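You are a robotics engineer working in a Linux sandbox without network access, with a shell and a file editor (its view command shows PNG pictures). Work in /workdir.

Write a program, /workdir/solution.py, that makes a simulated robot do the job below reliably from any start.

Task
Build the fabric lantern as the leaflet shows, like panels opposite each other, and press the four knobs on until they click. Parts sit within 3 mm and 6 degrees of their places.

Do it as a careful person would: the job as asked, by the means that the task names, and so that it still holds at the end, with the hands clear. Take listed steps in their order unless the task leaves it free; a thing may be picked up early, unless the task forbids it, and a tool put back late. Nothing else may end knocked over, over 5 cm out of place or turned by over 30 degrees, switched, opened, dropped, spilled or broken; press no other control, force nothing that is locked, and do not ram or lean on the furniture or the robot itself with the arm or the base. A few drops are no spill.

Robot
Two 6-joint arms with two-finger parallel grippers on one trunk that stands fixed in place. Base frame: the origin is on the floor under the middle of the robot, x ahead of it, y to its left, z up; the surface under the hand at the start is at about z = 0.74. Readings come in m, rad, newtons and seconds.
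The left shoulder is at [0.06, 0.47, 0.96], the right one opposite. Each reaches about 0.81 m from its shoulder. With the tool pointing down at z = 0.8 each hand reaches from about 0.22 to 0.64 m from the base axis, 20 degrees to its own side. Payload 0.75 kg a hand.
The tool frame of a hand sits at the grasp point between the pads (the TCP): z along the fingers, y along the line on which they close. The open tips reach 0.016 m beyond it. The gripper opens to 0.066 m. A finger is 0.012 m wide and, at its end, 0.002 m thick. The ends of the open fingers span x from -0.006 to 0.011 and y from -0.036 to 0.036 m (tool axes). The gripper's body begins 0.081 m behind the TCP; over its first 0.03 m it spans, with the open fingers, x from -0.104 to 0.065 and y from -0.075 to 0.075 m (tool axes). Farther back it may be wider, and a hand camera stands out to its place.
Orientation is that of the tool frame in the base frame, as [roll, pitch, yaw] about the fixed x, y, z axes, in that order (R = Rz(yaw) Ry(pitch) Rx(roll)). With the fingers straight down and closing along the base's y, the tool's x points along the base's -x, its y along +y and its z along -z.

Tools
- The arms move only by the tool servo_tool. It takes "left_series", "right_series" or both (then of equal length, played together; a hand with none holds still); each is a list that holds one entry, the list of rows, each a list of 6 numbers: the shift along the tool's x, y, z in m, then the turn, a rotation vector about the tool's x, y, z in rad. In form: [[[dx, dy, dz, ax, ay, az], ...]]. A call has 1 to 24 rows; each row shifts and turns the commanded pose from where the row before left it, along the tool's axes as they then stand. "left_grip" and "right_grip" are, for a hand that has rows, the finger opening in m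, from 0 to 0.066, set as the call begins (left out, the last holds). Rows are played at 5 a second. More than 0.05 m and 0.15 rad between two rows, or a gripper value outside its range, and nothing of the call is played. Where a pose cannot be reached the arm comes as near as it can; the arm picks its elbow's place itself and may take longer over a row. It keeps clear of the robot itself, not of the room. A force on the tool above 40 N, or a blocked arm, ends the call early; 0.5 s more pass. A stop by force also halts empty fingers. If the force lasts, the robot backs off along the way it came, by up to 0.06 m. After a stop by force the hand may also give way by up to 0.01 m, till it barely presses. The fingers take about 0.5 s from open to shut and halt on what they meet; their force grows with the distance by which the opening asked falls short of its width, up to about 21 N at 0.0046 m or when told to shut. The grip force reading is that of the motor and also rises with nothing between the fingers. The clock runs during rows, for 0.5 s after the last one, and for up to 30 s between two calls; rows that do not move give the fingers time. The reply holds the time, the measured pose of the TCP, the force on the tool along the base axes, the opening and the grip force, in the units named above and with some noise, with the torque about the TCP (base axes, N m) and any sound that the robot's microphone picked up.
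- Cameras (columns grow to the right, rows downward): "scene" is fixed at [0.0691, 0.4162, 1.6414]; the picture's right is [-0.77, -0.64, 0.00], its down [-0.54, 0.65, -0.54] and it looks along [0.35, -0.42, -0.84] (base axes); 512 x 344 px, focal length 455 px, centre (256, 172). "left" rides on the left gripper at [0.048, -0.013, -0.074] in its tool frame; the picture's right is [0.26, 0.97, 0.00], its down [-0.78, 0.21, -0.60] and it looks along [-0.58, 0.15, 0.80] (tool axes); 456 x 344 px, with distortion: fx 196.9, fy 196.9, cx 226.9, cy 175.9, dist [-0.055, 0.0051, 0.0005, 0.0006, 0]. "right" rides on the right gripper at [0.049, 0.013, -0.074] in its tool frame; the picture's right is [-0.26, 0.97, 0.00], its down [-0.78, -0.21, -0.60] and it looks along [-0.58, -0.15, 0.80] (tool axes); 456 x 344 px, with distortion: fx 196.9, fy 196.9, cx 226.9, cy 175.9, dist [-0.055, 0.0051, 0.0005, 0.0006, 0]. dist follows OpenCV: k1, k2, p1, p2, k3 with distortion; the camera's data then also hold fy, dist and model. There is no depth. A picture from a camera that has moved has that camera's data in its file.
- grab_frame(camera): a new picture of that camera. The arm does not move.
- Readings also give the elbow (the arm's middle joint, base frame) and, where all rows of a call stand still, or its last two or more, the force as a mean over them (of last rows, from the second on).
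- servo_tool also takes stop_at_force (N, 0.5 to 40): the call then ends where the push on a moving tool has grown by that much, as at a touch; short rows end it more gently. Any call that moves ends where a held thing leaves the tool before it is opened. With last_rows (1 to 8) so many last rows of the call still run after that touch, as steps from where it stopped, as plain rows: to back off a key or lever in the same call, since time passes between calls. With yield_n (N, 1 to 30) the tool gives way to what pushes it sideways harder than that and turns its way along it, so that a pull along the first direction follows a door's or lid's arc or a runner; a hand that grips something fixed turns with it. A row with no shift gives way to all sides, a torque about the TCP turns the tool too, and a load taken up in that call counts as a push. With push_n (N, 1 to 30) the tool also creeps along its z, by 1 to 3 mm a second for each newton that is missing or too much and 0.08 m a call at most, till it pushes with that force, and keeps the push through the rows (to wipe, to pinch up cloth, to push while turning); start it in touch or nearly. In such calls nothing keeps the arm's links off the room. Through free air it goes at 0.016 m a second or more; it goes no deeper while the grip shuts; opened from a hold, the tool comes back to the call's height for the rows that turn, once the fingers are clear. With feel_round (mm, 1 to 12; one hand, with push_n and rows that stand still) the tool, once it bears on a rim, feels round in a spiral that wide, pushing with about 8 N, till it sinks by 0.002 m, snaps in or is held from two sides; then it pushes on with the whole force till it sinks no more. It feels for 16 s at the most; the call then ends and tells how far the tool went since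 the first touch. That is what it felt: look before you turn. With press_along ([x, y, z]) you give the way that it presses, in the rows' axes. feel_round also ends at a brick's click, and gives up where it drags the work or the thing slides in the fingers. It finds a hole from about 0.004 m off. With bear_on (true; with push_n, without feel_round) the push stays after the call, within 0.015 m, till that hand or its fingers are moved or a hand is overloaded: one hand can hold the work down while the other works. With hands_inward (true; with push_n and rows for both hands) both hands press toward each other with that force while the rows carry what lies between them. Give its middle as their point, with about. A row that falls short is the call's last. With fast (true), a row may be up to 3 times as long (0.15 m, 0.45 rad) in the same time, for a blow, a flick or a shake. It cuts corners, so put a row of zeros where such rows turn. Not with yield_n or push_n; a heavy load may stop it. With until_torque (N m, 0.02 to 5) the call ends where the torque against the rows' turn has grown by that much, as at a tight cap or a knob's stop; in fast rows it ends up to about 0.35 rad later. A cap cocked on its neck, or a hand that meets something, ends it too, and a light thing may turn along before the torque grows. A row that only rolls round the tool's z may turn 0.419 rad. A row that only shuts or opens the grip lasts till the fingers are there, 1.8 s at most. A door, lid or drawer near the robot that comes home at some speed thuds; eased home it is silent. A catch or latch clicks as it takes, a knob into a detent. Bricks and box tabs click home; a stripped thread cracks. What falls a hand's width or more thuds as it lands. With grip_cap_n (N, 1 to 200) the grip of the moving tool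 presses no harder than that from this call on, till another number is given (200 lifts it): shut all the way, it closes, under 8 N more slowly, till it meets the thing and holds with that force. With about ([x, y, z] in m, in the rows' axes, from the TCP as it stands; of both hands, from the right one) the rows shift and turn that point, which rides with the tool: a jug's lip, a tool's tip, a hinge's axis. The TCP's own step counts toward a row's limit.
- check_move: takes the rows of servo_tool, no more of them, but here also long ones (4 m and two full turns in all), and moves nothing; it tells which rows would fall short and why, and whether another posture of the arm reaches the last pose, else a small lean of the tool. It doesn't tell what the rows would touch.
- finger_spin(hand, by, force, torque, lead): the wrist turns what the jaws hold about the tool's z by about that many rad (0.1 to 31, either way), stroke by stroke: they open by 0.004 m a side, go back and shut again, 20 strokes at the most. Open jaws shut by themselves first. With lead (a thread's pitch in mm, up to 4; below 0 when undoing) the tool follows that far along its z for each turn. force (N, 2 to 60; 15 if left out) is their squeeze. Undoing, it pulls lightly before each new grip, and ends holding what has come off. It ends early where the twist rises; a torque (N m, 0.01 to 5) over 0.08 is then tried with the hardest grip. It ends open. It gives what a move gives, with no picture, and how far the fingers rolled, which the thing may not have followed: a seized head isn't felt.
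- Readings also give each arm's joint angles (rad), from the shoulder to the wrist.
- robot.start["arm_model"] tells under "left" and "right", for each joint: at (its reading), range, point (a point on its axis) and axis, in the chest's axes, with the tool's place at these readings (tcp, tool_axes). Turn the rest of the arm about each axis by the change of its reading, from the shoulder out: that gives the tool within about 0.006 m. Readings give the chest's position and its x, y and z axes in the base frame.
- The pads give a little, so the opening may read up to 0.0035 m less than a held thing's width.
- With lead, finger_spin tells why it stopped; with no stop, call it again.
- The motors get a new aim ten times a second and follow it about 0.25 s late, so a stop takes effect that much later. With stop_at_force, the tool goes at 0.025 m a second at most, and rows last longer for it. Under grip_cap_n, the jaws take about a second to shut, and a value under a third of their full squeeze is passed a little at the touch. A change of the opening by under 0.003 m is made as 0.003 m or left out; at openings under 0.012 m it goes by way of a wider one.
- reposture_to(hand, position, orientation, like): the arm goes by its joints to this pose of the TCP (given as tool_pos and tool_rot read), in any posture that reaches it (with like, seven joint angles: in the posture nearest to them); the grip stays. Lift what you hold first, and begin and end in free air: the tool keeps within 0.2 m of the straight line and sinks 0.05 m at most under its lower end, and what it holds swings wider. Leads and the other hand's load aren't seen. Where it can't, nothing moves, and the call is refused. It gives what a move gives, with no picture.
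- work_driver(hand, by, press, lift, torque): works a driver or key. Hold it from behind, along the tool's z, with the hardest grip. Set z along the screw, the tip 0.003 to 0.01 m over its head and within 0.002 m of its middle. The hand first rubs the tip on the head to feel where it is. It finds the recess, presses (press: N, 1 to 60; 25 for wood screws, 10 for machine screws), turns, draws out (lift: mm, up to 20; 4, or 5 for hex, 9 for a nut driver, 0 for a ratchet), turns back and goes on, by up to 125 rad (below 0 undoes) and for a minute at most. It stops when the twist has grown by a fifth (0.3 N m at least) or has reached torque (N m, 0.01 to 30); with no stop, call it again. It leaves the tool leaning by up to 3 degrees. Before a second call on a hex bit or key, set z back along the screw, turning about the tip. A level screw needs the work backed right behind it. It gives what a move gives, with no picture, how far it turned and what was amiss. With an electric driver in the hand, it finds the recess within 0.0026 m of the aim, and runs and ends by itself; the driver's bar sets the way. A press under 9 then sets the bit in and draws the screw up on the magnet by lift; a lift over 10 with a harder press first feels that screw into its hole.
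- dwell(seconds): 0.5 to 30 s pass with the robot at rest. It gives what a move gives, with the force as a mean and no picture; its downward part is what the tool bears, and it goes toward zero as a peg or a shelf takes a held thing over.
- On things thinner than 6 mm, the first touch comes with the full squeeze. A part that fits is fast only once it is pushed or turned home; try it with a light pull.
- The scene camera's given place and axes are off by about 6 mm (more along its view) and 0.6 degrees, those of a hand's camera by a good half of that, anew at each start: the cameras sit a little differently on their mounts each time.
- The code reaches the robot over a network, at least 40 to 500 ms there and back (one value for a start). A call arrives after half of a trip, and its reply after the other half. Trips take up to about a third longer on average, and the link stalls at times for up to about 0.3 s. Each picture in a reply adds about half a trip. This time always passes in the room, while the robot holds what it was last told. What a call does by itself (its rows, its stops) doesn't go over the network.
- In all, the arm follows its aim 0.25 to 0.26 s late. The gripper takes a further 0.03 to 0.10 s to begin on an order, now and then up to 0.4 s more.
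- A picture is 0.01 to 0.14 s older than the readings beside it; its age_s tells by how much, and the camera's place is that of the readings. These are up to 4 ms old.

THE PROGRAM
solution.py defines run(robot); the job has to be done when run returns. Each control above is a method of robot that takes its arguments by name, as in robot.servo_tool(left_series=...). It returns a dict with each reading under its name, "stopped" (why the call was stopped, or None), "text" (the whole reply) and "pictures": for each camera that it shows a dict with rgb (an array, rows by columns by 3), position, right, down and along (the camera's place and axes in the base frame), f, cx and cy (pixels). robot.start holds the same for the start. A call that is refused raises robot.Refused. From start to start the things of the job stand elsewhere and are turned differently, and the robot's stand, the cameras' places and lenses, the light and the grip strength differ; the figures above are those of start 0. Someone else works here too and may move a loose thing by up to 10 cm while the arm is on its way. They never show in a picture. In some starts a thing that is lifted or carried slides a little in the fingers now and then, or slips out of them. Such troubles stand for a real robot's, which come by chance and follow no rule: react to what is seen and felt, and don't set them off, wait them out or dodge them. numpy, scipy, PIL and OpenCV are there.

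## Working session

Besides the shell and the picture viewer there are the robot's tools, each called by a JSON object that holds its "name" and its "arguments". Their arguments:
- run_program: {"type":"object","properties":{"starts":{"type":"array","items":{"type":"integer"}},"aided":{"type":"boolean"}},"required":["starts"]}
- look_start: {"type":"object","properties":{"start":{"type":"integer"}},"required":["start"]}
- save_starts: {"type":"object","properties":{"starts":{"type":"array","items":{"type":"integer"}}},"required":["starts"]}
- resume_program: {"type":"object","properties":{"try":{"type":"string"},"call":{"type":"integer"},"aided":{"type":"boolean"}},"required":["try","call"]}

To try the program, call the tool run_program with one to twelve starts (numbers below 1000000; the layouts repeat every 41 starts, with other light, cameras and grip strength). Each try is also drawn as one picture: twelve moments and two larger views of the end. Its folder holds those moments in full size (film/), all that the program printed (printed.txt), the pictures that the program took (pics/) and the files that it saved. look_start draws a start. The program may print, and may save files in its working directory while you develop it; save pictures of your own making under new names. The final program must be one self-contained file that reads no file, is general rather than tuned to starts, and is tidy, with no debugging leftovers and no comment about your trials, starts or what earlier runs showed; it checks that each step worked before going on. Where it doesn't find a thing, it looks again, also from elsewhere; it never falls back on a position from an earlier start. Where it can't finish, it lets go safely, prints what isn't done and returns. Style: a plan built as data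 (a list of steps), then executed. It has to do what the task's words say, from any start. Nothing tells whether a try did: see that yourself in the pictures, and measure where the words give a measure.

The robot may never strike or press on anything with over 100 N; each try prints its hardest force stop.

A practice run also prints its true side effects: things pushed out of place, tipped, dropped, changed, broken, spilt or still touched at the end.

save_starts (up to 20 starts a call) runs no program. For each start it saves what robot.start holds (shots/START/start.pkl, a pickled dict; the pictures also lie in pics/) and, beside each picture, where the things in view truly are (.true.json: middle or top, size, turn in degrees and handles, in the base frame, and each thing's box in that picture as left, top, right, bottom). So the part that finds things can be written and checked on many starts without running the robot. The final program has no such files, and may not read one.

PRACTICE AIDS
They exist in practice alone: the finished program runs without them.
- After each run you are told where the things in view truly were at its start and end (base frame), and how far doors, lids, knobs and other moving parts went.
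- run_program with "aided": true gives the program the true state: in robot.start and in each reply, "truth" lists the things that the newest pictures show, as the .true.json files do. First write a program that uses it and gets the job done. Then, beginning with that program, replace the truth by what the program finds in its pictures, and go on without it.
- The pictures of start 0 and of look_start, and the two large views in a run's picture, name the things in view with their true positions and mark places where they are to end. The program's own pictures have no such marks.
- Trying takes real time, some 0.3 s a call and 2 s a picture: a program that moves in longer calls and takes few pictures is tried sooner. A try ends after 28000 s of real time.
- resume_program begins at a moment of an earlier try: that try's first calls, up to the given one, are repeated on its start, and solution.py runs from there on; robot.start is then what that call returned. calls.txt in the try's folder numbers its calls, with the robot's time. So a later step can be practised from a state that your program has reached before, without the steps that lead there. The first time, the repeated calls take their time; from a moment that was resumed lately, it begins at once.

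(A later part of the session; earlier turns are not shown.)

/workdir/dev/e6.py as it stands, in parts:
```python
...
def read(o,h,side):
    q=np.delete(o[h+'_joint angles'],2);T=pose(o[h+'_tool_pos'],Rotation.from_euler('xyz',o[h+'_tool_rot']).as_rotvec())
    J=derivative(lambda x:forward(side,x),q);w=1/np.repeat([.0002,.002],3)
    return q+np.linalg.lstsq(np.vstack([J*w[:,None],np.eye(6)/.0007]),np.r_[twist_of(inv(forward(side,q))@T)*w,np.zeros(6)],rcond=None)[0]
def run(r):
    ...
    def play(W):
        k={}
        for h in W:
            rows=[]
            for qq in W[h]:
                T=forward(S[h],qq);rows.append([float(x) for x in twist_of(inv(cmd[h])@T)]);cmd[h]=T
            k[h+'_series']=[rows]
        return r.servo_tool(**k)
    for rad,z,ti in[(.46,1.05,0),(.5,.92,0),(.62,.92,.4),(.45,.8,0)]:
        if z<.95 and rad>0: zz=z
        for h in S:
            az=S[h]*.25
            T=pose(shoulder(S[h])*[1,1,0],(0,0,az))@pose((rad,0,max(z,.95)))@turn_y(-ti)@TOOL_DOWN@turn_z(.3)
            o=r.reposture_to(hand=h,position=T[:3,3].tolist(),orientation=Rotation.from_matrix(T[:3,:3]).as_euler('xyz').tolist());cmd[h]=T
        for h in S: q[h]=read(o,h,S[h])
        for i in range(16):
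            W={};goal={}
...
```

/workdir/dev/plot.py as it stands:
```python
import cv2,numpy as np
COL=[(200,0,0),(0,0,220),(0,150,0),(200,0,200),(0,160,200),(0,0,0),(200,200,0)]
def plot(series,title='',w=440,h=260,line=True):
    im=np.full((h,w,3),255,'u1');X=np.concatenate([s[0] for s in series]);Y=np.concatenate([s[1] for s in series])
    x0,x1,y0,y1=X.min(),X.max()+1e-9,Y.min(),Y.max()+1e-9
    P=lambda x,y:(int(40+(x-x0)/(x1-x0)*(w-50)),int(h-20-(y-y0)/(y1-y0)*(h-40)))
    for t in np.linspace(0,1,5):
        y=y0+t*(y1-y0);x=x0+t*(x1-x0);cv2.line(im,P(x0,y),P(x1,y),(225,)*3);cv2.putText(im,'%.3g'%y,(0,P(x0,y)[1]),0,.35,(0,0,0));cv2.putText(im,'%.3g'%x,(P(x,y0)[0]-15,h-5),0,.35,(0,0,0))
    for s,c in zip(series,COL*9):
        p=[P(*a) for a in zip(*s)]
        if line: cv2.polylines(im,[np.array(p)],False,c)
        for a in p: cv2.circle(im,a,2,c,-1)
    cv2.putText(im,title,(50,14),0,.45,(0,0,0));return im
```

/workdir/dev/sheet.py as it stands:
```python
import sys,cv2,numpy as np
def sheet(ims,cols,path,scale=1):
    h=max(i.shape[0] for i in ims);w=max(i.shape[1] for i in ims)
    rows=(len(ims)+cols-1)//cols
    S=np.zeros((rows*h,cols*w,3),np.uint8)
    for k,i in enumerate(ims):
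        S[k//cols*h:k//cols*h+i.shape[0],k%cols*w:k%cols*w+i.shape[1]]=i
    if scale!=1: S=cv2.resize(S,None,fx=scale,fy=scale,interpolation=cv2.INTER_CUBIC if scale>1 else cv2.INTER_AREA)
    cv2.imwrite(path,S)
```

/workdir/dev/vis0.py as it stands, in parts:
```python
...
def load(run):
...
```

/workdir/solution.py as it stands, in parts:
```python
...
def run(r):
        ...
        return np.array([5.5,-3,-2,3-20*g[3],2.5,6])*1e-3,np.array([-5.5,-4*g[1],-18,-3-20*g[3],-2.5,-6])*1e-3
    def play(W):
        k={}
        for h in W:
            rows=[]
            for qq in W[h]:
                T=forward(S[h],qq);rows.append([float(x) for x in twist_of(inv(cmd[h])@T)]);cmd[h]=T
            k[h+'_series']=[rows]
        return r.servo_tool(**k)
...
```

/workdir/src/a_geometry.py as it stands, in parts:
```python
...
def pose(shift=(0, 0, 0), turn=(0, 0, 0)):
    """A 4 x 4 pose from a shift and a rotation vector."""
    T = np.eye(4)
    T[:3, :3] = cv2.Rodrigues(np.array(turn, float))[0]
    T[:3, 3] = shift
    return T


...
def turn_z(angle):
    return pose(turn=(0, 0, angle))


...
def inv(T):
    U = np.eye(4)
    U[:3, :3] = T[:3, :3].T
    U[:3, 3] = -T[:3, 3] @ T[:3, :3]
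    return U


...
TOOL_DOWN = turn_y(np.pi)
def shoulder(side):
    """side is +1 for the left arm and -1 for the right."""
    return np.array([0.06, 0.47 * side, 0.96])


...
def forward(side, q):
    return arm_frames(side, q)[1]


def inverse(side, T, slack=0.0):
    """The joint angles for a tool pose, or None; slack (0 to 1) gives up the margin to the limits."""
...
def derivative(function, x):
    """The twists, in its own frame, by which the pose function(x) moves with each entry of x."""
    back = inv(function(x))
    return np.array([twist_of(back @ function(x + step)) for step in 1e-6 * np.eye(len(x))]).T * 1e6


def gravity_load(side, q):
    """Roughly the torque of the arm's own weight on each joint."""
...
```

View /workdir/v/a.png

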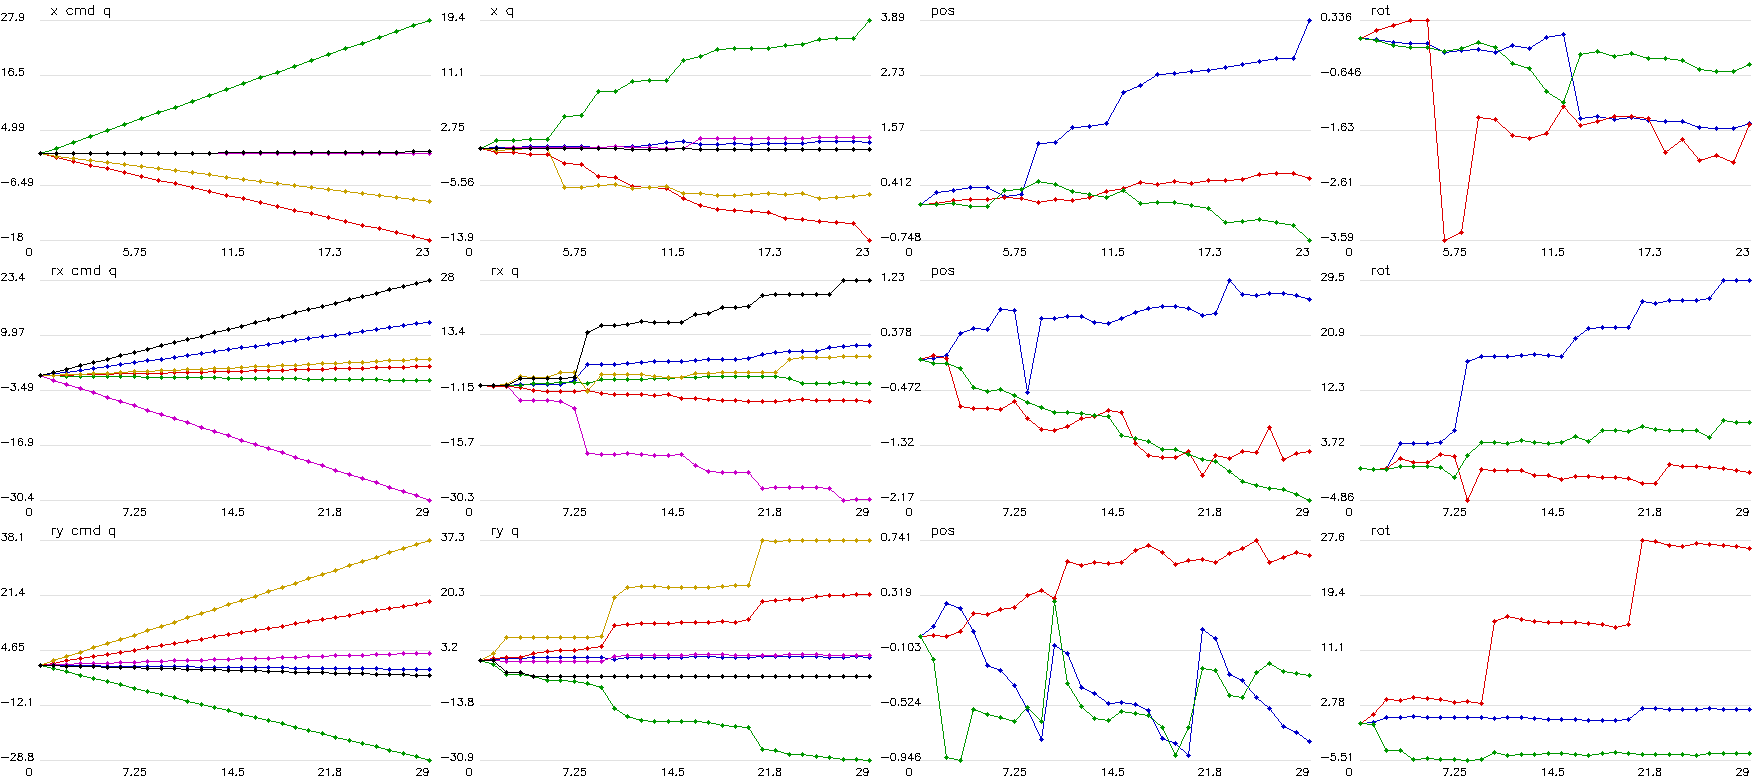

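```bash
cd /workdir; cat > /tmp/t.py <<'E'
import pickle,sys
sys.path.insert(0,'dev')
from plot import plot;from sheet import sheet
exec(open('src/a_geometry.py').read())
np.set_printoptions(suppress=True,linewidth=200,precision=2)
CAM=pose([.04855,.01285,-.0736],[-.448,-.5827,1.759])
S=[[] for j in range(6)];RR=[];CC=[];DD=[]
for run in['012_start19','012_start3']:
  D=pickle.load(open(f'runs/{run}/d.pkl','rb'))
  for h,s in(('left',1),('right',-1)):
    E=[d for d in D if d['h']==h]
    c=np.array([d['c'] for d in E]);q=np.array([d['q'] for d in E]);dq=np.array([d['goal']-d['q0'] for d in E]);sg=np.sign(dq);g=np.array([gravity_load(s,x) for x in q]);q0=np.array([d['q0'] for d in E])
    if h=='right':
        qc=np.array([inverse(s,pose(d['p']['position'],Rotation.from_matrix(np.array([d['p'][k] for k in('right','down','along')]).T).as_rotvec())@inv(CAM),1) for d in E]);print('cam vs fused',((qc-q)*1e3).mean(0),((qc-q)*1e3).std(0),(np.array([np.delete(d['o'][h+'_joint angles'],2) for d in E])-qc).std(0)*1e3)
    R=[]
    for j in range(6):
        A=np.c_[np.ones(len(E)),sg[:,j],g[:,j],g[:,j]*sg[:,j]];y=(c-q)[:,j]*1e3;x=np.linalg.lstsq(A,y,rcond=None)[0];R.append(y-A@x);S[j].append((np.clip(dq[:,j]*1e3,-30,30),y))
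    R=np.array(R).T;RR.append(R);CC.append([derivative(lambda x:forward(s,x),a)@b for a,b in zip(q,R)])
for i in(0,1): print('between starts',[np.corrcoef(RR[i][:,j],RR[i+2][:,j])[0,1].round(2) for j in range(6)])
R=np.vstack(RR);C=np.vstack(CC);print(R.std(0));print(np.corrcoef(R.T));print(C.std(0));print(np.corrcoef(C.T))
sheet([plot(S[j],'lag j%d'%j,line=False) for j in range(6)],3,'v/a.png')
E
python /tmp/t.py
```

```text
cam vs fused [ 0.45  0.24 -0.45 -0.13 -0.62  0.29] [0.35 0.54 0.98 0.49 1.75 0.56] [0.59 0.68 1.13 0.56 1.76 0.59]
cam vs fused [ 0.43 -0.63  0.79 -0.53 -2.03  1.52] [0.34 0.75 1.41 0.64 1.58 0.52] [0.57 0.92 1.44 0.72 1.6  0.59]
between starts [np.float64(-0.07), np.float64(0.39), np.float64(0.22), np.float64(0.04), np.float64(0.19), np.float64(0.26)]
between starts [np.float64(0.24), np.float64(0.35), np.float64(0.16), np.float64(-0.21), np.float64(0.2), np.float64(0.39)]
[1.87 3.04 4.6  1.85 3.79 2.59]
[[ 1.   -0.03  0.05 -0.29  0.09  0.48]
 [-0.03  1.   -0.74 -0.08  0.27  0.06]
 [ 0.05 -0.74  1.    0.   -0.58  0.04]
 [-0.29 -0.08  0.    1.    0.01 -0.29]
 [ 0.09  0.27 -0.58  0.01  1.    0.01]
 [ 0.48  0.06  0.04 -0.29  0.01  1.  ]]
[0.83 0.96 1.06 2.   3.11 2.31]
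[[ 1.   -0.03  0.09  0.22  0.57 -0.08]
 [-0.03  1.    0.06 -0.25 -0.17 -0.28]
 [ 0.09  0.06  1.    0.05  0.37 -0.11]
 [ 0.22 -0.25  0.05  1.    0.27 -0.02]
 [ 0.57 -0.17  0.37  0.27  1.   -0.11]
 [-0.08 -0.28 -0.11 -0.02 -0.11  1.  ]]
```

View /workdir/v/a.png

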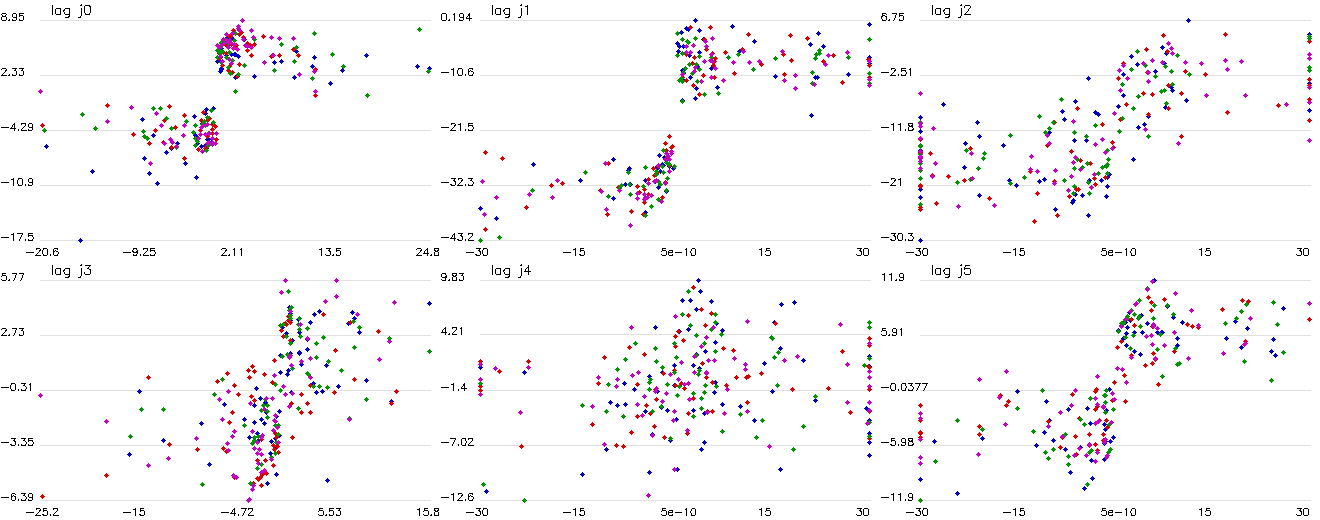

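```bash
cd /workdir; python - <<'E'
s=open('dev/e6.py').read()
s=s[:s.index("    for rad,z,ti in")]+'''    h='right';sd=-1
    def rep(qq):
        T=forward(sd,qq);cmd[h]=T
        return r.reposture_to(hand=h,position=T[:3,3].tolist(),orientation=Rotation.from_matrix(T[:3,:3]).as_euler('xyz').tolist())
    T=pose(shoulder(sd)*[1,1,0],(0,0,-.25))@pose((.47,0,1.04))@TOOL_DOWN@turn_z(.3)
    q0=read(rep(inverse(sd,T)),h,sd);mid=np.array([0,-19,-10.5,0,-1,1])*1e-3
    play({h:[q0+mid]})
    for i in range(6): o=r.dwell(seconds=.5);print('dwell',(read(o,h,sd)-q0)*1e3,o['t'])
    e=np.eye(6)
    for mode in 'BCDEFG':
        X=[]
        for i in range(14):
            c=q0+mid+e[4]*rng.normal()*.004
            if mode=='B': o=play({h:[c,c,c]})
            if mode=='C': o=play({h:[c+.007*e[1],c-.007*e[1],c+.007*e[1],c-.007*e[1],c,c,c]})
            if mode=='D': o=rep(c)
            if mode=='E': o=play({h:[c+.024*e[5]*(-1)**i,c,c,c]})
            if mode=='F': c=q0+mid+.007*e[1]*(-1)**i;o=play({h:[c,c,c]})
            if mode=='G': c=q0+mid+.03*e[4]*(-1)**i+e[4]*rng.normal()*.004;o=play({h:[c,c,c]})
            qn=read(o,h,sd);X.append((qn-c+mid)*1e3);print(mode,'%.1f'%((c-mid-q0)[4]*1e3),(qn-q0)*1e3,o['t'],o[h+'_torque'],o[h+'_wrist_force'])
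        print('==',mode,np.mean(X,0),np.std(X,0))
    sys.stdout.flush()
'''
open('dev/e7.py','w').write(s)
E
cat src/a_geometry.py dev/e7.py > solution.py
```

```text
(no output)
```

{"name": "run_program", "arguments": {"starts": [3], "aided": true}}

```text
start 3: the program ran to its end; ended at 125 s after 92 calls; force stops 0; side effects: none; picture: runs/013_start3/film.png
truly, at the start (base frame, m): lantern base middle [0.311, -0.286, 0.752], turned 9.0 degrees; brass candle cup middle [0.522, -0.069, 0.75], turned 32.0 degrees; battery candle middle [0.606, 0.076, 0.769], turned 21.0 degrees; grooved post middle [0.567, 0.379, 0.835], turned -168.0 degrees; red lantern panel middle [0.558, -0.185, 0.815], turned -29.0 degrees; grooved post middle [0.578, 0.328, 0.835], turned 102.0 degrees; cream lantern panel middle [0.538, -0.222, 0.815], turned -29.0 degrees; grooved post middle [0.588, 0.277, 0.835], turned 102.0 degrees; red lantern panel middle [0.515, -0.264, 0.815], turned -29.0 degrees; grooved post middle [0.598, 0.226, 0.835], turned -168.0 degrees; cream lantern panel middle [0.488, -0.311, 0.815], turned -29.0 degrees; lantern top frame middle [0.489, 0.06, 0.768], turned 92.0 degrees; red knob middle [0.469, 0.215, 0.749], turned -141.0 degrees; red knob middle [0.367, 0.046, 0.749], turned -74.0 degrees; red knob middle [0.36, 0.102, 0.749], turned 68.0 degrees; red knob middle [0.432, 0.367, 0.749], turned -69.0 degrees
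truly, at the end (base frame, m): lantern base middle [0.311, -0.286, 0.752], turned 9.0 degrees; brass candle cup middle [0.522, -0.069, 0.75], turned 32.0 degrees; battery candle middle [0.606, 0.076, 0.769], turned 21.0 degrees; grooved post middle [0.567, 0.379, 0.835], turned -168.0 degrees; red lantern panel middle [0.558, -0.185, 0.815], turned -29.0 degrees; grooved post middle [0.578, 0.328, 0.835], turned 102.0 degrees; cream lantern panel middle [0.538, -0.222, 0.815], turned -29.0 degrees; grooved post middle [0.588, 0.277, 0.835], turned 102.0 degrees; red lantern panel middle [0.515, -0.264, 0.815], turned -29.0 degrees; grooved post middle [0.598, 0.226, 0.835], turned -168.0 degrees; lantern top frame middle [0.489, 0.06, 0.768], turned 92.0 degrees; red knob middle [0.469, 0.215, 0.749], turned -141.0 degrees; red knob middle [0.367, 0.046, 0.749], turned -74.0 degrees; red knob middle [0.36, 0.102, 0.749], turned 68.0 degrees; red knob middle [0.432, 0.367, 0.749], turned -69.0 degrees; post block middle [0.583, 0.302, 0.752], turned -78.0 degrees
```

```bash
cd /workdir; cut -c1-62 runs/013_start3/log.txt
```

```text
dwell [ 0.   0.2  0.1 -0.1  0.2  0. ] 4.3
dwell [ 0.1  0.1 -0.1 -0.2 -0.1  0. ] 5.4
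dwell [ 0.1  0.1 -0.1 -0.2 -0.1  0. ] 6.6
dwell [ 0.1 -0.1 -0.  -0.1  0.2 -0.1] 7.9
dwell [ 0.1  0.4 -1.3 -0.1  0.7 -0.1] 9.0
dwell [-0.   0.3 -1.5 -0.2  0.4 -0. ] 10.2
B 1.4 [ 0.4  0.5 -2.  -1.8  1.8  0. ] 11.4 [0.03, -0.09, 0.0] 
B 3.3 [ 0.4  0.4 -2.  -1.8  1.8  0. ] 12.7 [0.03, -0.03, 0.0] 
B 1.3 [ 0.4  0.4 -1.9 -1.8  1.9  0. ] 14.0 [0.06, -0.01, 0.0] 
B -5.2 [ 0.9  0.2 -1.6 -3.5 -2.6 -0. ] 15.2 [0.13, 0.05, 0.03]
B 3.6 [ 0.9  0.2 -1.7  1.3 -2.8 -0.1] 16.5 [-0.1, -0.04, 0.01]
B 1.8 [ 0.9  0.1 -1.6  1.3 -2.7 -0.1] 17.8 [-0.08, -0.03, 0.0]
B -2.1 [ 0.8  0.2 -1.8  1.2 -1.  -0. ] 19.0 [-0.03, 0.02, 0.0]
B 2.3 [ 0.8  0.3 -1.9  0.3 -1.  -0. ] 20.3 [0.07, 0.01, 0.01] 
B 1.5 [ 0.7 -0.5 -0.1  0.3 -2.7 -0. ] 21.5 [0.06, 0.01, -0.01]
B 1.2 [ 0.8 -0.5 -0.1  0.2 -2.7 -0. ] 22.8 [0.07, -0.01, 0.03]
B 0.1 [ 0.8 -0.5 -0.1  0.2 -2.7 -0. ] 24.0 [0.07, 0.02, 0.03] 
B 2.2 [ 0.7 -0.6 -0.   0.2 -2.6 -0. ] 25.3 [0.05, 0.0, -0.03] 
B -2.9 [ 0.4 -0.4 -0.4  0.2  1.9  0. ] 26.6 [0.04, -0.1, -0.02
B -0.7 [ 0.5 -0.5 -0.5  0.2 -0.   0.1] 27.8 [0.05, 0.07, 0.01]
== B [ 0.7 -0.1 -1.1 -0.2 -1.5 -0. ] [0.2 0.4 0.8 1.4 3.2 0. ]
C -1.9 [ 0.2 -0.1 -1.7 -0.2 -0.5  0. ] 29.9 [0.07, 0.1, 0.07] 
C 2.4 [ 0.3 -0.2 -2.1 -2.   6.1  0. ] 31.9 [0.07, 0.11, 0.04] 
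C 0.2 [ 0.9 -0.4 -1.8 -1.5 -2.5 -0. ] 34.0 [0.05, -0.11, 0.04]
C -1.2 [ 0.6 -0.6  4.3 -1.7 -1.3 -0.1] 36.0 [0.04, 0.04, 0.04]
C -3.1 [ 0.5 -0.3  0.1  0.   0.3  0.1] 38.1 [0.01, -0.07, -0.0
C -1.0 [ 0.8 -1.4  0.3 -3.6 -2.9 -0.1] 40.1 [0.01, -0.1, 0.07]
C 0.0 [ 1.  -1.9 -0.2 -3.6 -0.1 -0. ] 42.2 [0.06, 0.1, 0.03] [
C -1.1 [ 0.8 -1.4 -1.5 -1.8 -2.8 -0. ] 44.3 [0.01, -0.07, 0.09
C 5.2 [ 1.  -0.4 -4.   0.3  7.4 -0.1] 46.3 [0.07, -0.12, 0.08]
C 4.0 [ 1.3 -0.5 -5.7 -1.5  7.6  0.1] 48.4 [0.07, 0.08, 0.04] 
C -10.8 [  0.7  -0.4  -7.5   0.  -10.1  -0.1] 50.4 [0.08, 0.07
C -7.6 [ 1.1 -0.4 -6.9 -3.4 -9.5 -0. ] 52.5 [0.12, 0.08, 0.03]
C -0.7 [ 1.3 -0.7 -2.2  0.3 -7.8 -0.1] 54.6 [0.1, 0.08, 0.07] 
C -1.7 [ 1.7 -0.7 -2.1 -3.3 -6.6 -0.1] 56.6 [0.06, 0.07, 0.07]
== C [ 0.9 -0.7 -2.2 -1.6 -0.4 -0. ] [0.4 0.5 3.  1.4 3.1 0.1]
D 0.9 [ 1.4 -1.4 -1.8  1.6 -0.  -0. ] 57.5 [-0.09, -0.05, -0.0
D 0.9 [ 1.4 -1.3 -2.1  0.5  1.7 -0.1] 58.3 [0.02, -0.08, -0.04
D 8.5 [ 1.2 -1.4 -1.9  0.2 10.8 -0.2] 59.2 [0.02, -0.1, -0.02]
D -4.4 [ 1.1 -1.6 -1.7 -1.6 -4.8  0.1] 60.1 [0.08, 0.08, 0.03]
D -1.5 [ 1.1 -1.6 -1.7 -1.6 -6.8  0.1] 60.9 [0.13, 0.11, -0.02
D 8.2 [ 0.9 -1.5 -1.8  0.1  4.1 -0.2] 61.8 [-0.09, -0.07, -0.0
D 2.6 [ 1.2 -1.7 -1.7  1.4  9.3 -0.1] 62.6 [0.04, -0.08, -0.04
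D 2.7 [ 1.6 -1.5 -1.8 -1.5  2.1 -0.2] 63.5 [0.07, 0.09, -0.01]
D -2.1 [ 1.6 -1.5 -1.8 -1.5  2.1 -0.2] 64.4 [0.05, -0.01, 0.0]
D -6.6 [ 1.6 -1.8 -2.  -3.5 -5.   0. ] 65.2 [0.06, 0.07, 0.01]
D 0.7 [ 1.3 -1.5 -1.9  1.5  1.9 -0.1] 66.1 [-0.08, -0.05, -0.0
D 0.4 [ 1.4 -1.6 -1.8 -1.5  2.1  0. ] 67.0 [0.07, 0.03, -0.02]
D -4.9 [ 1.4 -1.8 -1.9 -1.5  2.   0. ] 67.9 [0.04, -0.07, -0.0
D -2.7 [ 1.4 -1.3 -3.3 -1.5  2.3  0. ] 68.7 [0.05, -0.12, 0.02
== D [ 1.3 -1.5 -1.9 -0.6  1.4 -0. ] [0.2 0.1 0.4 1.4 3.5 0.1]
E -0.3 [ 1.  -1.4 -3.5  0.1  4.2  4.9] 70.2 [0.03, -0.08, -0.1
E -3.8 [ 1.  -1.3 -3.6  1.2  0.  -6.1] 71.7 [-0.04, -0.01, 0.0
E -0.4 [ 0.7 -1.1 -3.9  0.1 -1.2  6.9] 73.2 [0.08, 0.1, -0.09]
E 0.4 [ 1.  -1.1 -3.7  1.4 -1.2 -9. ] 74.7 [0.01, 0.04, 0.08] 
E 0.1 [ 0.7 -1.3 -3.1 -1.8 -2.6  6.8] 76.2 [0.06, 0.03, -0.07]
E -2.0 [ 0.9 -1.1 -3.5  0.3 -1.  -4.1] 77.6 [0.01, -0.11, 0.11
E 2.4 [ 0.9 -1.1 -3.6 -1.6  6.   7.9] 79.0 [0.05, 0.08, -0.08]
E 3.6 [ 0.8 -1.1 -3.7  1.2  5.8 -7.2] 80.5 [0.07, 0.03, 0.09] 
E 1.3 [ 1.  -1.2 -3.8 -1.6  5.8  7.9] 82.0 [-0.02, -0.03, -0.1
E -3.3 [ 0.7 -1.5 -3.6  1.2 -6.8 -8.9] 83.4 [-0.08, -0.1, 0.1]
E 2.9 [ 0.6 -1.6 -4.2  1.2  3.8  7.1] 84.9 [0.03, -0.1, -0.08]
E -2.0 [ 0.9 -0.7 -6.5 -1.7  7.  -7. ] 86.3 [0.07, 0.11, 0.04]
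E 3.5 [ 0.7 -0.8 -6.4  1.2  6.2  7.1] 87.8 [-0.03, 0.12, -0.1]
E -4.3 [ 0.9 -0.7 -2.6 -3.6 -8.  -6.2] 89.2 [0.05, 0.09, 0.13]
== E [ 0.8 -1.1 -4.  -0.2  1.4 -0. ] [0.1 0.3 1.1 1.5 3.5 7.1]
F 0.0 [ 0.4 -0.9 -0.1  0.1  0.4 -2.2] 90.5 [0.02, -0.12, 0.09]
F 0.0 [ 0.5 -0.9 -0.4 -1.9 -0.8 -2.2] 91.7 [0.05, -0.03, 0.0] 
F 0.0 [ 0.5 -1.8  0.  -2.  -3.1 -2. ] 93.0 [0.03, -0.07, 0.05]
F 0.0 [ 0.7 -1.8  0.1  1.3  0.1 -2.1] 94.2 [-0.03, 0.13, -0.04
F 0.0 [ 0.4 -1.  -1.3  1.1  6.  -2.2] 95.5 [0.03, -0.14, 0.0] 
F 0.0 [ 0.8 -0.6 -1.7 -1.8  7.6 -2.2] 96.8 [0.01, -0.08, 0.02]
F 0.0 [ 0.3 -1.5 -1.3 -2.   0.4 -2. ] 98.0 [0.05, -0.01, 0.0] 
F 0.0 [ 0.7 -1.6 -1.7  1.2  0.1 -2.1] 99.3 [-0.07, -0.05, -0.0
F 0.0 [ 0.4 -1.5 -1.5  1.   2.2 -2.2] 100.5 [0.0, -0.07, 0.0] 
F 0.0 [ 0.2 -1.5 -1.6  0.   0.1 -2. ] 101.8 [0.03, -0.01, 0.05
F 0.0 [ 0.2 -1.1 -1.7 -1.9  3.8 -2. ] 103.1 [0.01, -0.1, 0.02]
F 0.0 [ 0.6 -1.3 -1.8  1.2 -0.1 -2.1] 104.3 [-0.04, 0.05, -0.0
F 0.0 [ 0.2 -1.5 -1.4  1.   2.4 -2.2] 105.6 [0.05, -0.12, 0.07
F 0.0 [ 0.  -1.6 -1.5 -0.1  0.3 -2. ] 106.8 [0.05, -0.02, -0.0
== F [ 0.4 -1.3 -1.2 -0.2  1.4 -2.1] [0.2 7.  0.7 1.3 2.7 0.1]
G 28.8 [ 0.3 -1.4 -2.   0.1 29.8 -2. ] 108.1 [0.02, -0.13, -0.
G -27.0 [  0.2  -1.5  -1.8  -0.  -18.9  -2. ] 109.3 [-0.04, 0.
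G 33.6 [ 0.3 -1.9 -2.3  0.1 31.8 -2. ] 110.6 [-0.04, -0.06, -0
G -35.9 [  0.1  -1.9  -2.   -0.  -34.8  -2. ] 111.9 [-0.05, 0.
G 28.2 [ 0.3 -1.6 -1.7  1.1 23.  -2. ] 113.1 [-0.05, -0.08, 0.
G -29.2 [  0.2  -1.6  -2.1   1.2 -31.2  -2. ] 114.4 [-0.05, 0.
G 25.2 [ 0.8 -1.8 -2.   1.3 19.  -2.1] 115.6 [-0.04, -0.04, 0.
G -27.3 [ -0.1  -1.7  -1.7  -2.1 -25.7  -2. ] 116.9 [0.05, 0.0
G 30.0 [ 0.2 -1.6 -1.7 -2.1 21.2 -2. ] 118.2 [-0.02, -0.06, 0.
G -28.1 [  0.1  -1.4  -2.1  -0.  -17.3  -2. ] 119.4 [-0.04, 0.
G 31.0 [ 0.5 -1.7 -2.   0.3 28.  -2. ] 120.7 [-0.04, -0.08, 0.
G -31.0 [  0.2  -1.6  -2.1   1.  -31.1  -2. ] 122.0 [-0.04, 0.
G 21.0 [ 0.2 -1.7 -1.6  1.1 14.4 -2. ] 123.2 [-0.05, -0.13, -0
G -29.9 [  0.6  -1.2  -1.9  -3.8 -29.3  -2. ] 124.5 [0.08, 0.1
== G [ 0.3 -1.6 -1.9 -0.1 -0.8 -2. ] [0.2 0.2 0.2 1.5 5.2 0. ]
```

```bash
cd /workdir; python - <<'E'
s=open('dev/e7.py').read()
s=s[:s.index("    for i in range(6): o=r.dwell")].replace("def play(W):\n        k={}","def play(W,**k):")+'''    e=np.eye(6)
    for mode,k in[('stop',dict(stop_at_force=30.)),('yield',dict(yield_n=30.)),('fast',dict(fast=True)),('torque',dict(until_torque=4.)),('still',{}),('slow',{}),('nohold',{})]:
        X=[];c=q0+mid
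        for i in range(10):
            c0=c;c=q0+mid+.015*e[4]*(-1)**i+e[4]*rng.normal()*.003
            W=[c,c,c] if k else [c]*12 if mode=='still' else [c] if mode=='nohold' else list(np.linspace(c0,c,16)[1:])
            try: o=play({h:W},**k)
            except r.Refused as x: print(x);break
            qn=read(o,h,sd);X.append((qn-c+mid)*1e3);q2=read(r.dwell(seconds=.5),h,sd)
            print(mode,(qn-c+mid)*1e3,((q2-qn)*1e3)[3:5],o['t'],o['stopped'])
        print('==',mode,np.mean(X,0),np.std(X,0));rep(q0+mid)
    print(r.check_move(right_series=[[[0,0,.01,0,0,0]]])['text'])
    sys.stdout.flush()
'''
open('dev/e8.py','w').write(s)
E
cat src/a_geometry.py dev/e8.py > solution.py
```

```text
(no output)
```

{"name": "run_program", "arguments": {"starts": [3], "aided": true}}

```text
start 3: the program ran to its end; ended at 216 s after 150 calls; force stops 0; side effects: none; picture: runs/014_start3/film.png
truly, at the start (base frame, m): lantern base middle [0.311, -0.286, 0.752], turned 9.0 degrees; brass candle cup middle [0.522, -0.069, 0.75], turned 32.0 degrees; battery candle middle [0.606, 0.076, 0.769], turned 21.0 degrees; grooved post middle [0.567, 0.379, 0.835], turned -168.0 degrees; red lantern panel middle [0.558, -0.185, 0.815], turned -29.0 degrees; grooved post middle [0.578, 0.328, 0.835], turned 102.0 degrees; cream lantern panel middle [0.538, -0.222, 0.815], turned -29.0 degrees; grooved post middle [0.588, 0.277, 0.835], turned 102.0 degrees; red lantern panel middle [0.515, -0.264, 0.815], turned -29.0 degrees; grooved post middle [0.598, 0.226, 0.835], turned -168.0 degrees; cream lantern panel middle [0.488, -0.311, 0.815], turned -29.0 degrees; lantern top frame middle [0.489, 0.06, 0.768], turned 92.0 degrees; red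 knob middle [0.469, 0.215, 0.749], turned -141.0 degrees; red knob middle [0.367, 0.046, 0.749], turned -74.0 degrees; red knob middle [0.36, 0.102, 0.749], turned 68.0 degrees; red knob middle [0.432, 0.367, 0.749], turned -69.0 degrees
truly, at the end (base frame, m): lantern base middle [0.311, -0.286, 0.752], turned 9.0 degrees; brass candle cup middle [0.522, -0.069, 0.75], turned 32.0 degrees; battery candle middle [0.606, 0.076, 0.769], turned 21.0 degrees; grooved post middle [0.567, 0.379, 0.835], turned -168.0 degrees; red lantern panel middle [0.558, -0.185, 0.815], turned -29.0 degrees; grooved post middle [0.578, 0.328, 0.835], turned 102.0 degrees; cream lantern panel middle [0.538, -0.222, 0.815], turned -29.0 degrees; grooved post middle [0.588, 0.277, 0.835], turned 102.0 degrees; red lantern panel middle [0.515, -0.264, 0.815], turned -29.0 degrees; grooved post middle [0.598, 0.226, 0.835], turned -168.0 degrees; lantern top frame middle [0.489, 0.06, 0.768], turned 92.0 degrees; red knob middle [0.469, 0.215, 0.749], turned -141.0 degrees; red knob middle [0.367, 0.046, 0.749], turned -74.0 degrees; red knob middle [0.36, 0.102, 0.749], turned 68.0 degrees; red knob middle [0.432, 0.367, 0.749], turned -69.0 degrees; post block middle [0.583, 0.302, 0.752], turned -78.0 degrees
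```

```bash
cd /workdir; cut -c1-80 runs/014_start3/log.txt
```

```text
stop [ 0.2  1.1 -0.4  0.  -1.9  0. ] [0. 0.] 4.4 None
stop [-0.   1.  -1.   1.7  0.3 -0.1] [-0.1 -0. ] 6.8 None
stop [ 0.1  0.9 -1.1 -0.   1.6 -0.1] [-0.1 -0. ] 9.3 None
stop [-0.2  0.7 -0.8  1.7  2.  -0.1] [0. 0.] 11.7 None
stop [ 0.1  0.7 -0.8  0.1 -5.7 -0.1] [-0.  -0.2] 14.2 None
stop [-0.1  0.1 -0.6 -2.2  6.  -0.1] [-0.8  0.4] 16.7 None
stop [ 0.2  0.3 -2.3 -3.  -4.8 -0.1] [-0.  -0.3] 19.1 None
stop [ 0.2 -0.2 -0.6 -0.  -1.3 -0.1] [0. 0.] 21.6 None
stop [ 0.1 -0.4 -0.4 -0.2 -4.2  0. ] [-0.   0.1] 24.0 None
stop [ 0.3 -0.2 -0.6 -0.   1.6  0. ] [ 0.  -1.5] 26.4 None
== stop [ 0.1  0.4 -0.9 -0.2 -0.7 -0.1] [0.1 0.5 0.5 1.4 3.5 0.1]
yield [ 0.2 -0.7 -0.4 -2.   2.9 -0.1] [ 0.  -0.1] 29.7 None
yield [ 0.5 -0.  -2.1 -1.8  4.3 -0.1] [ 0.  -0.1] 32.2 None
yield [ 0.5 -0.4 -2.3 -1.9 -7.8 -0.1] [-0.  -0.3] 34.6 None
yield [ 0.2 -1.3 -0.6 -0.   6.7  0. ] [ 0.1 -3.1] 37.0 None
yield [ 0.8 -0.4 -2.2 -1.6  2.5 -0. ] [0. 0.] 39.4 None
yield [ 0.2 -0.5 -2.2  0.  -0.6  0. ] [-0.1 -0. ] 41.9 None
yield [ 0.7 -0.7 -2.1 -1.6 -2.8 -0.1] [0. 0.] 44.3 None
yield [ 0.2 -0.7 -2.2  0.   0.2 -0.1] [-0.1 -0. ] 46.7 None
yield [ 0.7 -0.7 -2.4 -1.6 -1.6 -0.1] [-0.  0.] 49.1 None
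yield [ 0.2 -0.5 -2.5  2.1  1.7  0. ] [-0.   0.1] 51.5 None
== yield [ 0.4 -0.6 -1.9 -0.8  0.6 -0. ] [0.2 0.3 0.7 1.3 3.8 0.1]
fast [ 0.3 -1.1 -0.6  0.1 -4.  -0.1] [0. 0.] 54.8 None
fast [ 0.1 -0.8 -0.6 -1.9 -1.2 -0.1] [-0.  -0.1] 57.2 None
fast [ 0.6 -1.8  1.9 -1.7 -1.  -0.1] [-0.1 -0.1] 59.6 None
fast [ 0.7 -2.1  2.  -1.6 -3.9 -0. ] [-0.   0.1] 62.1 None
fast [ 0.8 -1.9  1.6 -1.6 -5.4 -0. ] [-0.  0.] 64.5 None
fast [-0.1 -2.1  1.6  1.8  1.3 -0.1] [ 0.  -0.1] 66.9 None
fast [ 0.2 -2.3  1.3  0.2  1.1  0. ] [ 0.  -0.1] 69.3 None
fast [-0.3 -2.4  1.4 -3.1 -5.  -0.1] [-0.1  0.3] 71.7 None
fast [ 0.3 -2.3  1.5 -2.  -1.8 -0.1] [0.1 0. ] 74.1 None
fast [ 0.2 -2.5  1.2 -2.   1.9  0. ] [ 0.1 -1.5] 76.5 None
== fast [ 0.3 -1.9  1.1 -1.2 -1.8 -0.1] [0.3 0.5 0.9 1.4 2.5 0. ]
torque [ 0.1 -2.2 -0.  -3.1  1.8 -0.2] [-0.  -0.2] 79.8 None
torque [ 0.1 -2.2 -4.4  1.8  8.1 -0.1] [-0.  -0.2] 82.2 None
torque [ 0.  -2.4 -4.6  1.8 -5.1 -0.1] [-0.   0.1] 84.7 None
torque [ 0.2 -2.  -1.9 -2.  -5.   0. ] [0. 0.] 87.1 None
torque [ 0.5 -2.1 -1.7 -1.9 -4.6  0. ] [-0.  0.] 89.5 None
torque [ 0.2 -2.3 -2.   1.9  1.2  0. ] [-0.1 -0. ] 91.9 None
torque [-0.  -2.1 -1.9 -0.1  0.7 -0.1] [ 0.  -0.1] 94.3 None
torque [ 0.1 -2.1 -1.6 -3.  -2.6 -0. ] [ 0. -0.] 96.7 None
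torque [ 0.1 -2.1 -2.3 -3.2 -1.8 -0.1] [ 0.  -0.1] 99.1 None
torque [ 0.1 -2.2 -2.4 -0.1  4.5 -0.1] [-0.  -0.1] 101.5 None
== torque [ 0.1 -2.2 -2.3 -0.8 -0.3 -0.1] [0.2 0.1 1.3 2.  4.2 0.1]
still [ 0.3 -1.9 -2.6 -1.9 -0.9  0. ] [-0.   0.1] 106.6 None
still [-0.  -2.  -2.6 -0.1  2.5 -0.1] [0.  0.5] 110.8 None
still [ 0.1 -2.1 -2.5 -0.  -1.1 -0.1] [-0.   0.1] 115.0 None
still [-0.4 -1.5 -4.  -0.2  5.5 -0.2] [0. 0.] 119.2 None
still [-0.  -2.3 -3.6 -0.1 -2.1 -0.1] [0. 0.] 123.4 None
still [-0.2 -1.8 -5.   2.   5.7 -0.1] [-0.  -1.2] 127.6 None
still [-0.2 -1.  -5.5  1.7 -2.9 -0.1] [0. 0.] 131.8 None
still [-0.2 -1.  -5.9 -2.1  4.2 -0.1] [-0.  -0.1] 136.1 None
still [ 0.  -0.7 -7.5 -2.   4.1  0.8] [-0.2  0. ] 140.2 None
still [-0.1 -0.8 -6.2  1.7  2.7  0.8] [-0. -0.] 144.4 None
== still [-0.1 -1.5 -4.5 -0.1  1.8  0.1] [0.2 0.6 1.7 1.5 3.1 0.4]
slow [ 0.2 -1.2  1.1 -1.9 -4.1  0.9] [0.  0.5] 150.1 None
slow [ 0.2 -1.3 -0.9 -2.  10.4  0.8] [-0.   0.3] 154.9 None
slow [-0.1 -0.7 -4.3 -0.2  6.9  1. ] [0. 0.] 159.7 None
slow [ 0.2 -0.7 -4.2  2.2  0.7  0.8] [1.  0.1] 164.5 None
slow [-0.9 -0.8 -2.   0.1 -3.2  0.9] [0. 0.] 169.3 None
slow [-0.9 -0.7 -4.5 -0.1  8.1  0. ] [-1.6 -0.1] 174.1 None
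slow [-0.9 -0.9 -4.7  2.1  0.1  0. ] [-0.   0.1] 179.0 None
slow [-1.2 -0.1 -4.4  1.8  4.7 -0. ] [-0.   0.9] 183.8 None
slow [-1.2 -0.3 -4.4 -0.   4.6 -0. ] [-0.1 -0.1] 188.6 None
slow [-1.2 -0.9 -0.7  0.   1.9 -0. ] [-0.   1.9] 193.4 None
== slow [-0.6 -0.8 -2.9  0.2  3.   0.4] [0.6 0.3 2.  1.4 4.5 0.4]
nohold [-1.7 -0.6 -2.3 -0.4 -6.  -0.1] [ 0.1 -0.2] 196.3 None
nohold [-1.3 -1.  -0.8  1.8 -3.  -0. ] [-1.9 -0.3] 198.3 None
nohold [-1.1 -0.9 -0.8 -0.1 -3.4  0.9] [-0.   0.1] 200.3 None
nohold [-1.1 -1.1 -0.5 -3.1  2.5  0.9] [0.1 0. ] 202.2 None
nohold [-0.8 -1.1 -0.3 -2.9 -8.2  0.9] [0.  1.6] 204.2 None
nohold [-1.  -1.8  0.4 -0.1  0.7  0.9] [ 0.  -0.5] 206.2 None
nohold [-1.  -2.   1.4 -0.  -5.3  0.9] [-0.   1.4] 208.2 None
nohold [-1.  -1.8  0.   1.8  0.6  0.9] [ 0.1 -1.6] 210.2 None
nohold [-0.9 -1.8 -0.2  1.8 -6.4  0.9] [ 0.  -0.4] 212.2 None
nohold [-0.4 -1.8 -0.  -1.7  4.1  0.9] [ 0.  -0.1] 214.2 None
== nohold [-1.  -1.4 -0.3 -0.3 -2.4  0.7] [0.3 0.5 0.9 1.8 4.  0.4]
every row is in reach
```

```bash
cd /workdir
cat > /tmp/a.py <<'E'
import sys;sys.path.insert(0,'dev')
from vis0 import *
V=load('011_start19');W=load('011_start2')
ims=[]
for v in [V[6],V[12],V[22],V[26],W[9],W[13],W[15],W[20]]:
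    im=cv2.GaussianBlur(v['rgb'].astype('f4'),(0,0),.8)+6
    g=(im[...,1]>im[...,0]*1.04)&(im[...,1]>im[...,2]*1.06)&(im[...,1]>70)
    t=np.median(im[g],0);L=np.log(im/t);print(t,g.mean())
    a=L[...,0]-L[...,1];b=L[...,1]-L[...,2];l=L.mean(-1)
    flat=cv2.morphologyEx(l,cv2.MORPH_GRADIENT,np.ones((3,3)))<.15
    S=np.full((400,800,3),255,'u1');S[:,:,:]=(255,230,230)
    x=np.clip(a[flat]*300+50,0,399).astype(int)
    S[np.clip(330-b[flat]*250,0,399).astype(int),x]=v['rgb'][flat][:,::-1]
    S[np.clip(100-l[flat]*130,0,399).astype(int),x+400]=v['rgb'][flat][:,::-1]
    S[330,:400:10]=0;S[::25,50]=0;S[330,50::30]=0;S[100,450::30]=0;S[0]=0;S[:,0]=0
    ims.append(S)
sheet(ims,2,'v/a.png',.8)
E
python /tmp/a.py
```

```text
[147.64041 164.24985 136.28214] 0.3375280497756018
[133.95314 149.55817 128.7697 ] 0.5075033149734802
[150.24037 167.47563 144.21448] 0.2851323439412485
[131.4198  146.53188 126.23752] 0.43556201550387597
[113.14508 131.37437 112.30498] 0.5842895756833946
[125.49684 144.12537 125.32243] 0.3198184414524684
[122.30437 137.65283 115.22194] 0.5661592207262341
[141.57729 157.90355 133.06519] 0.3594259995920033
```

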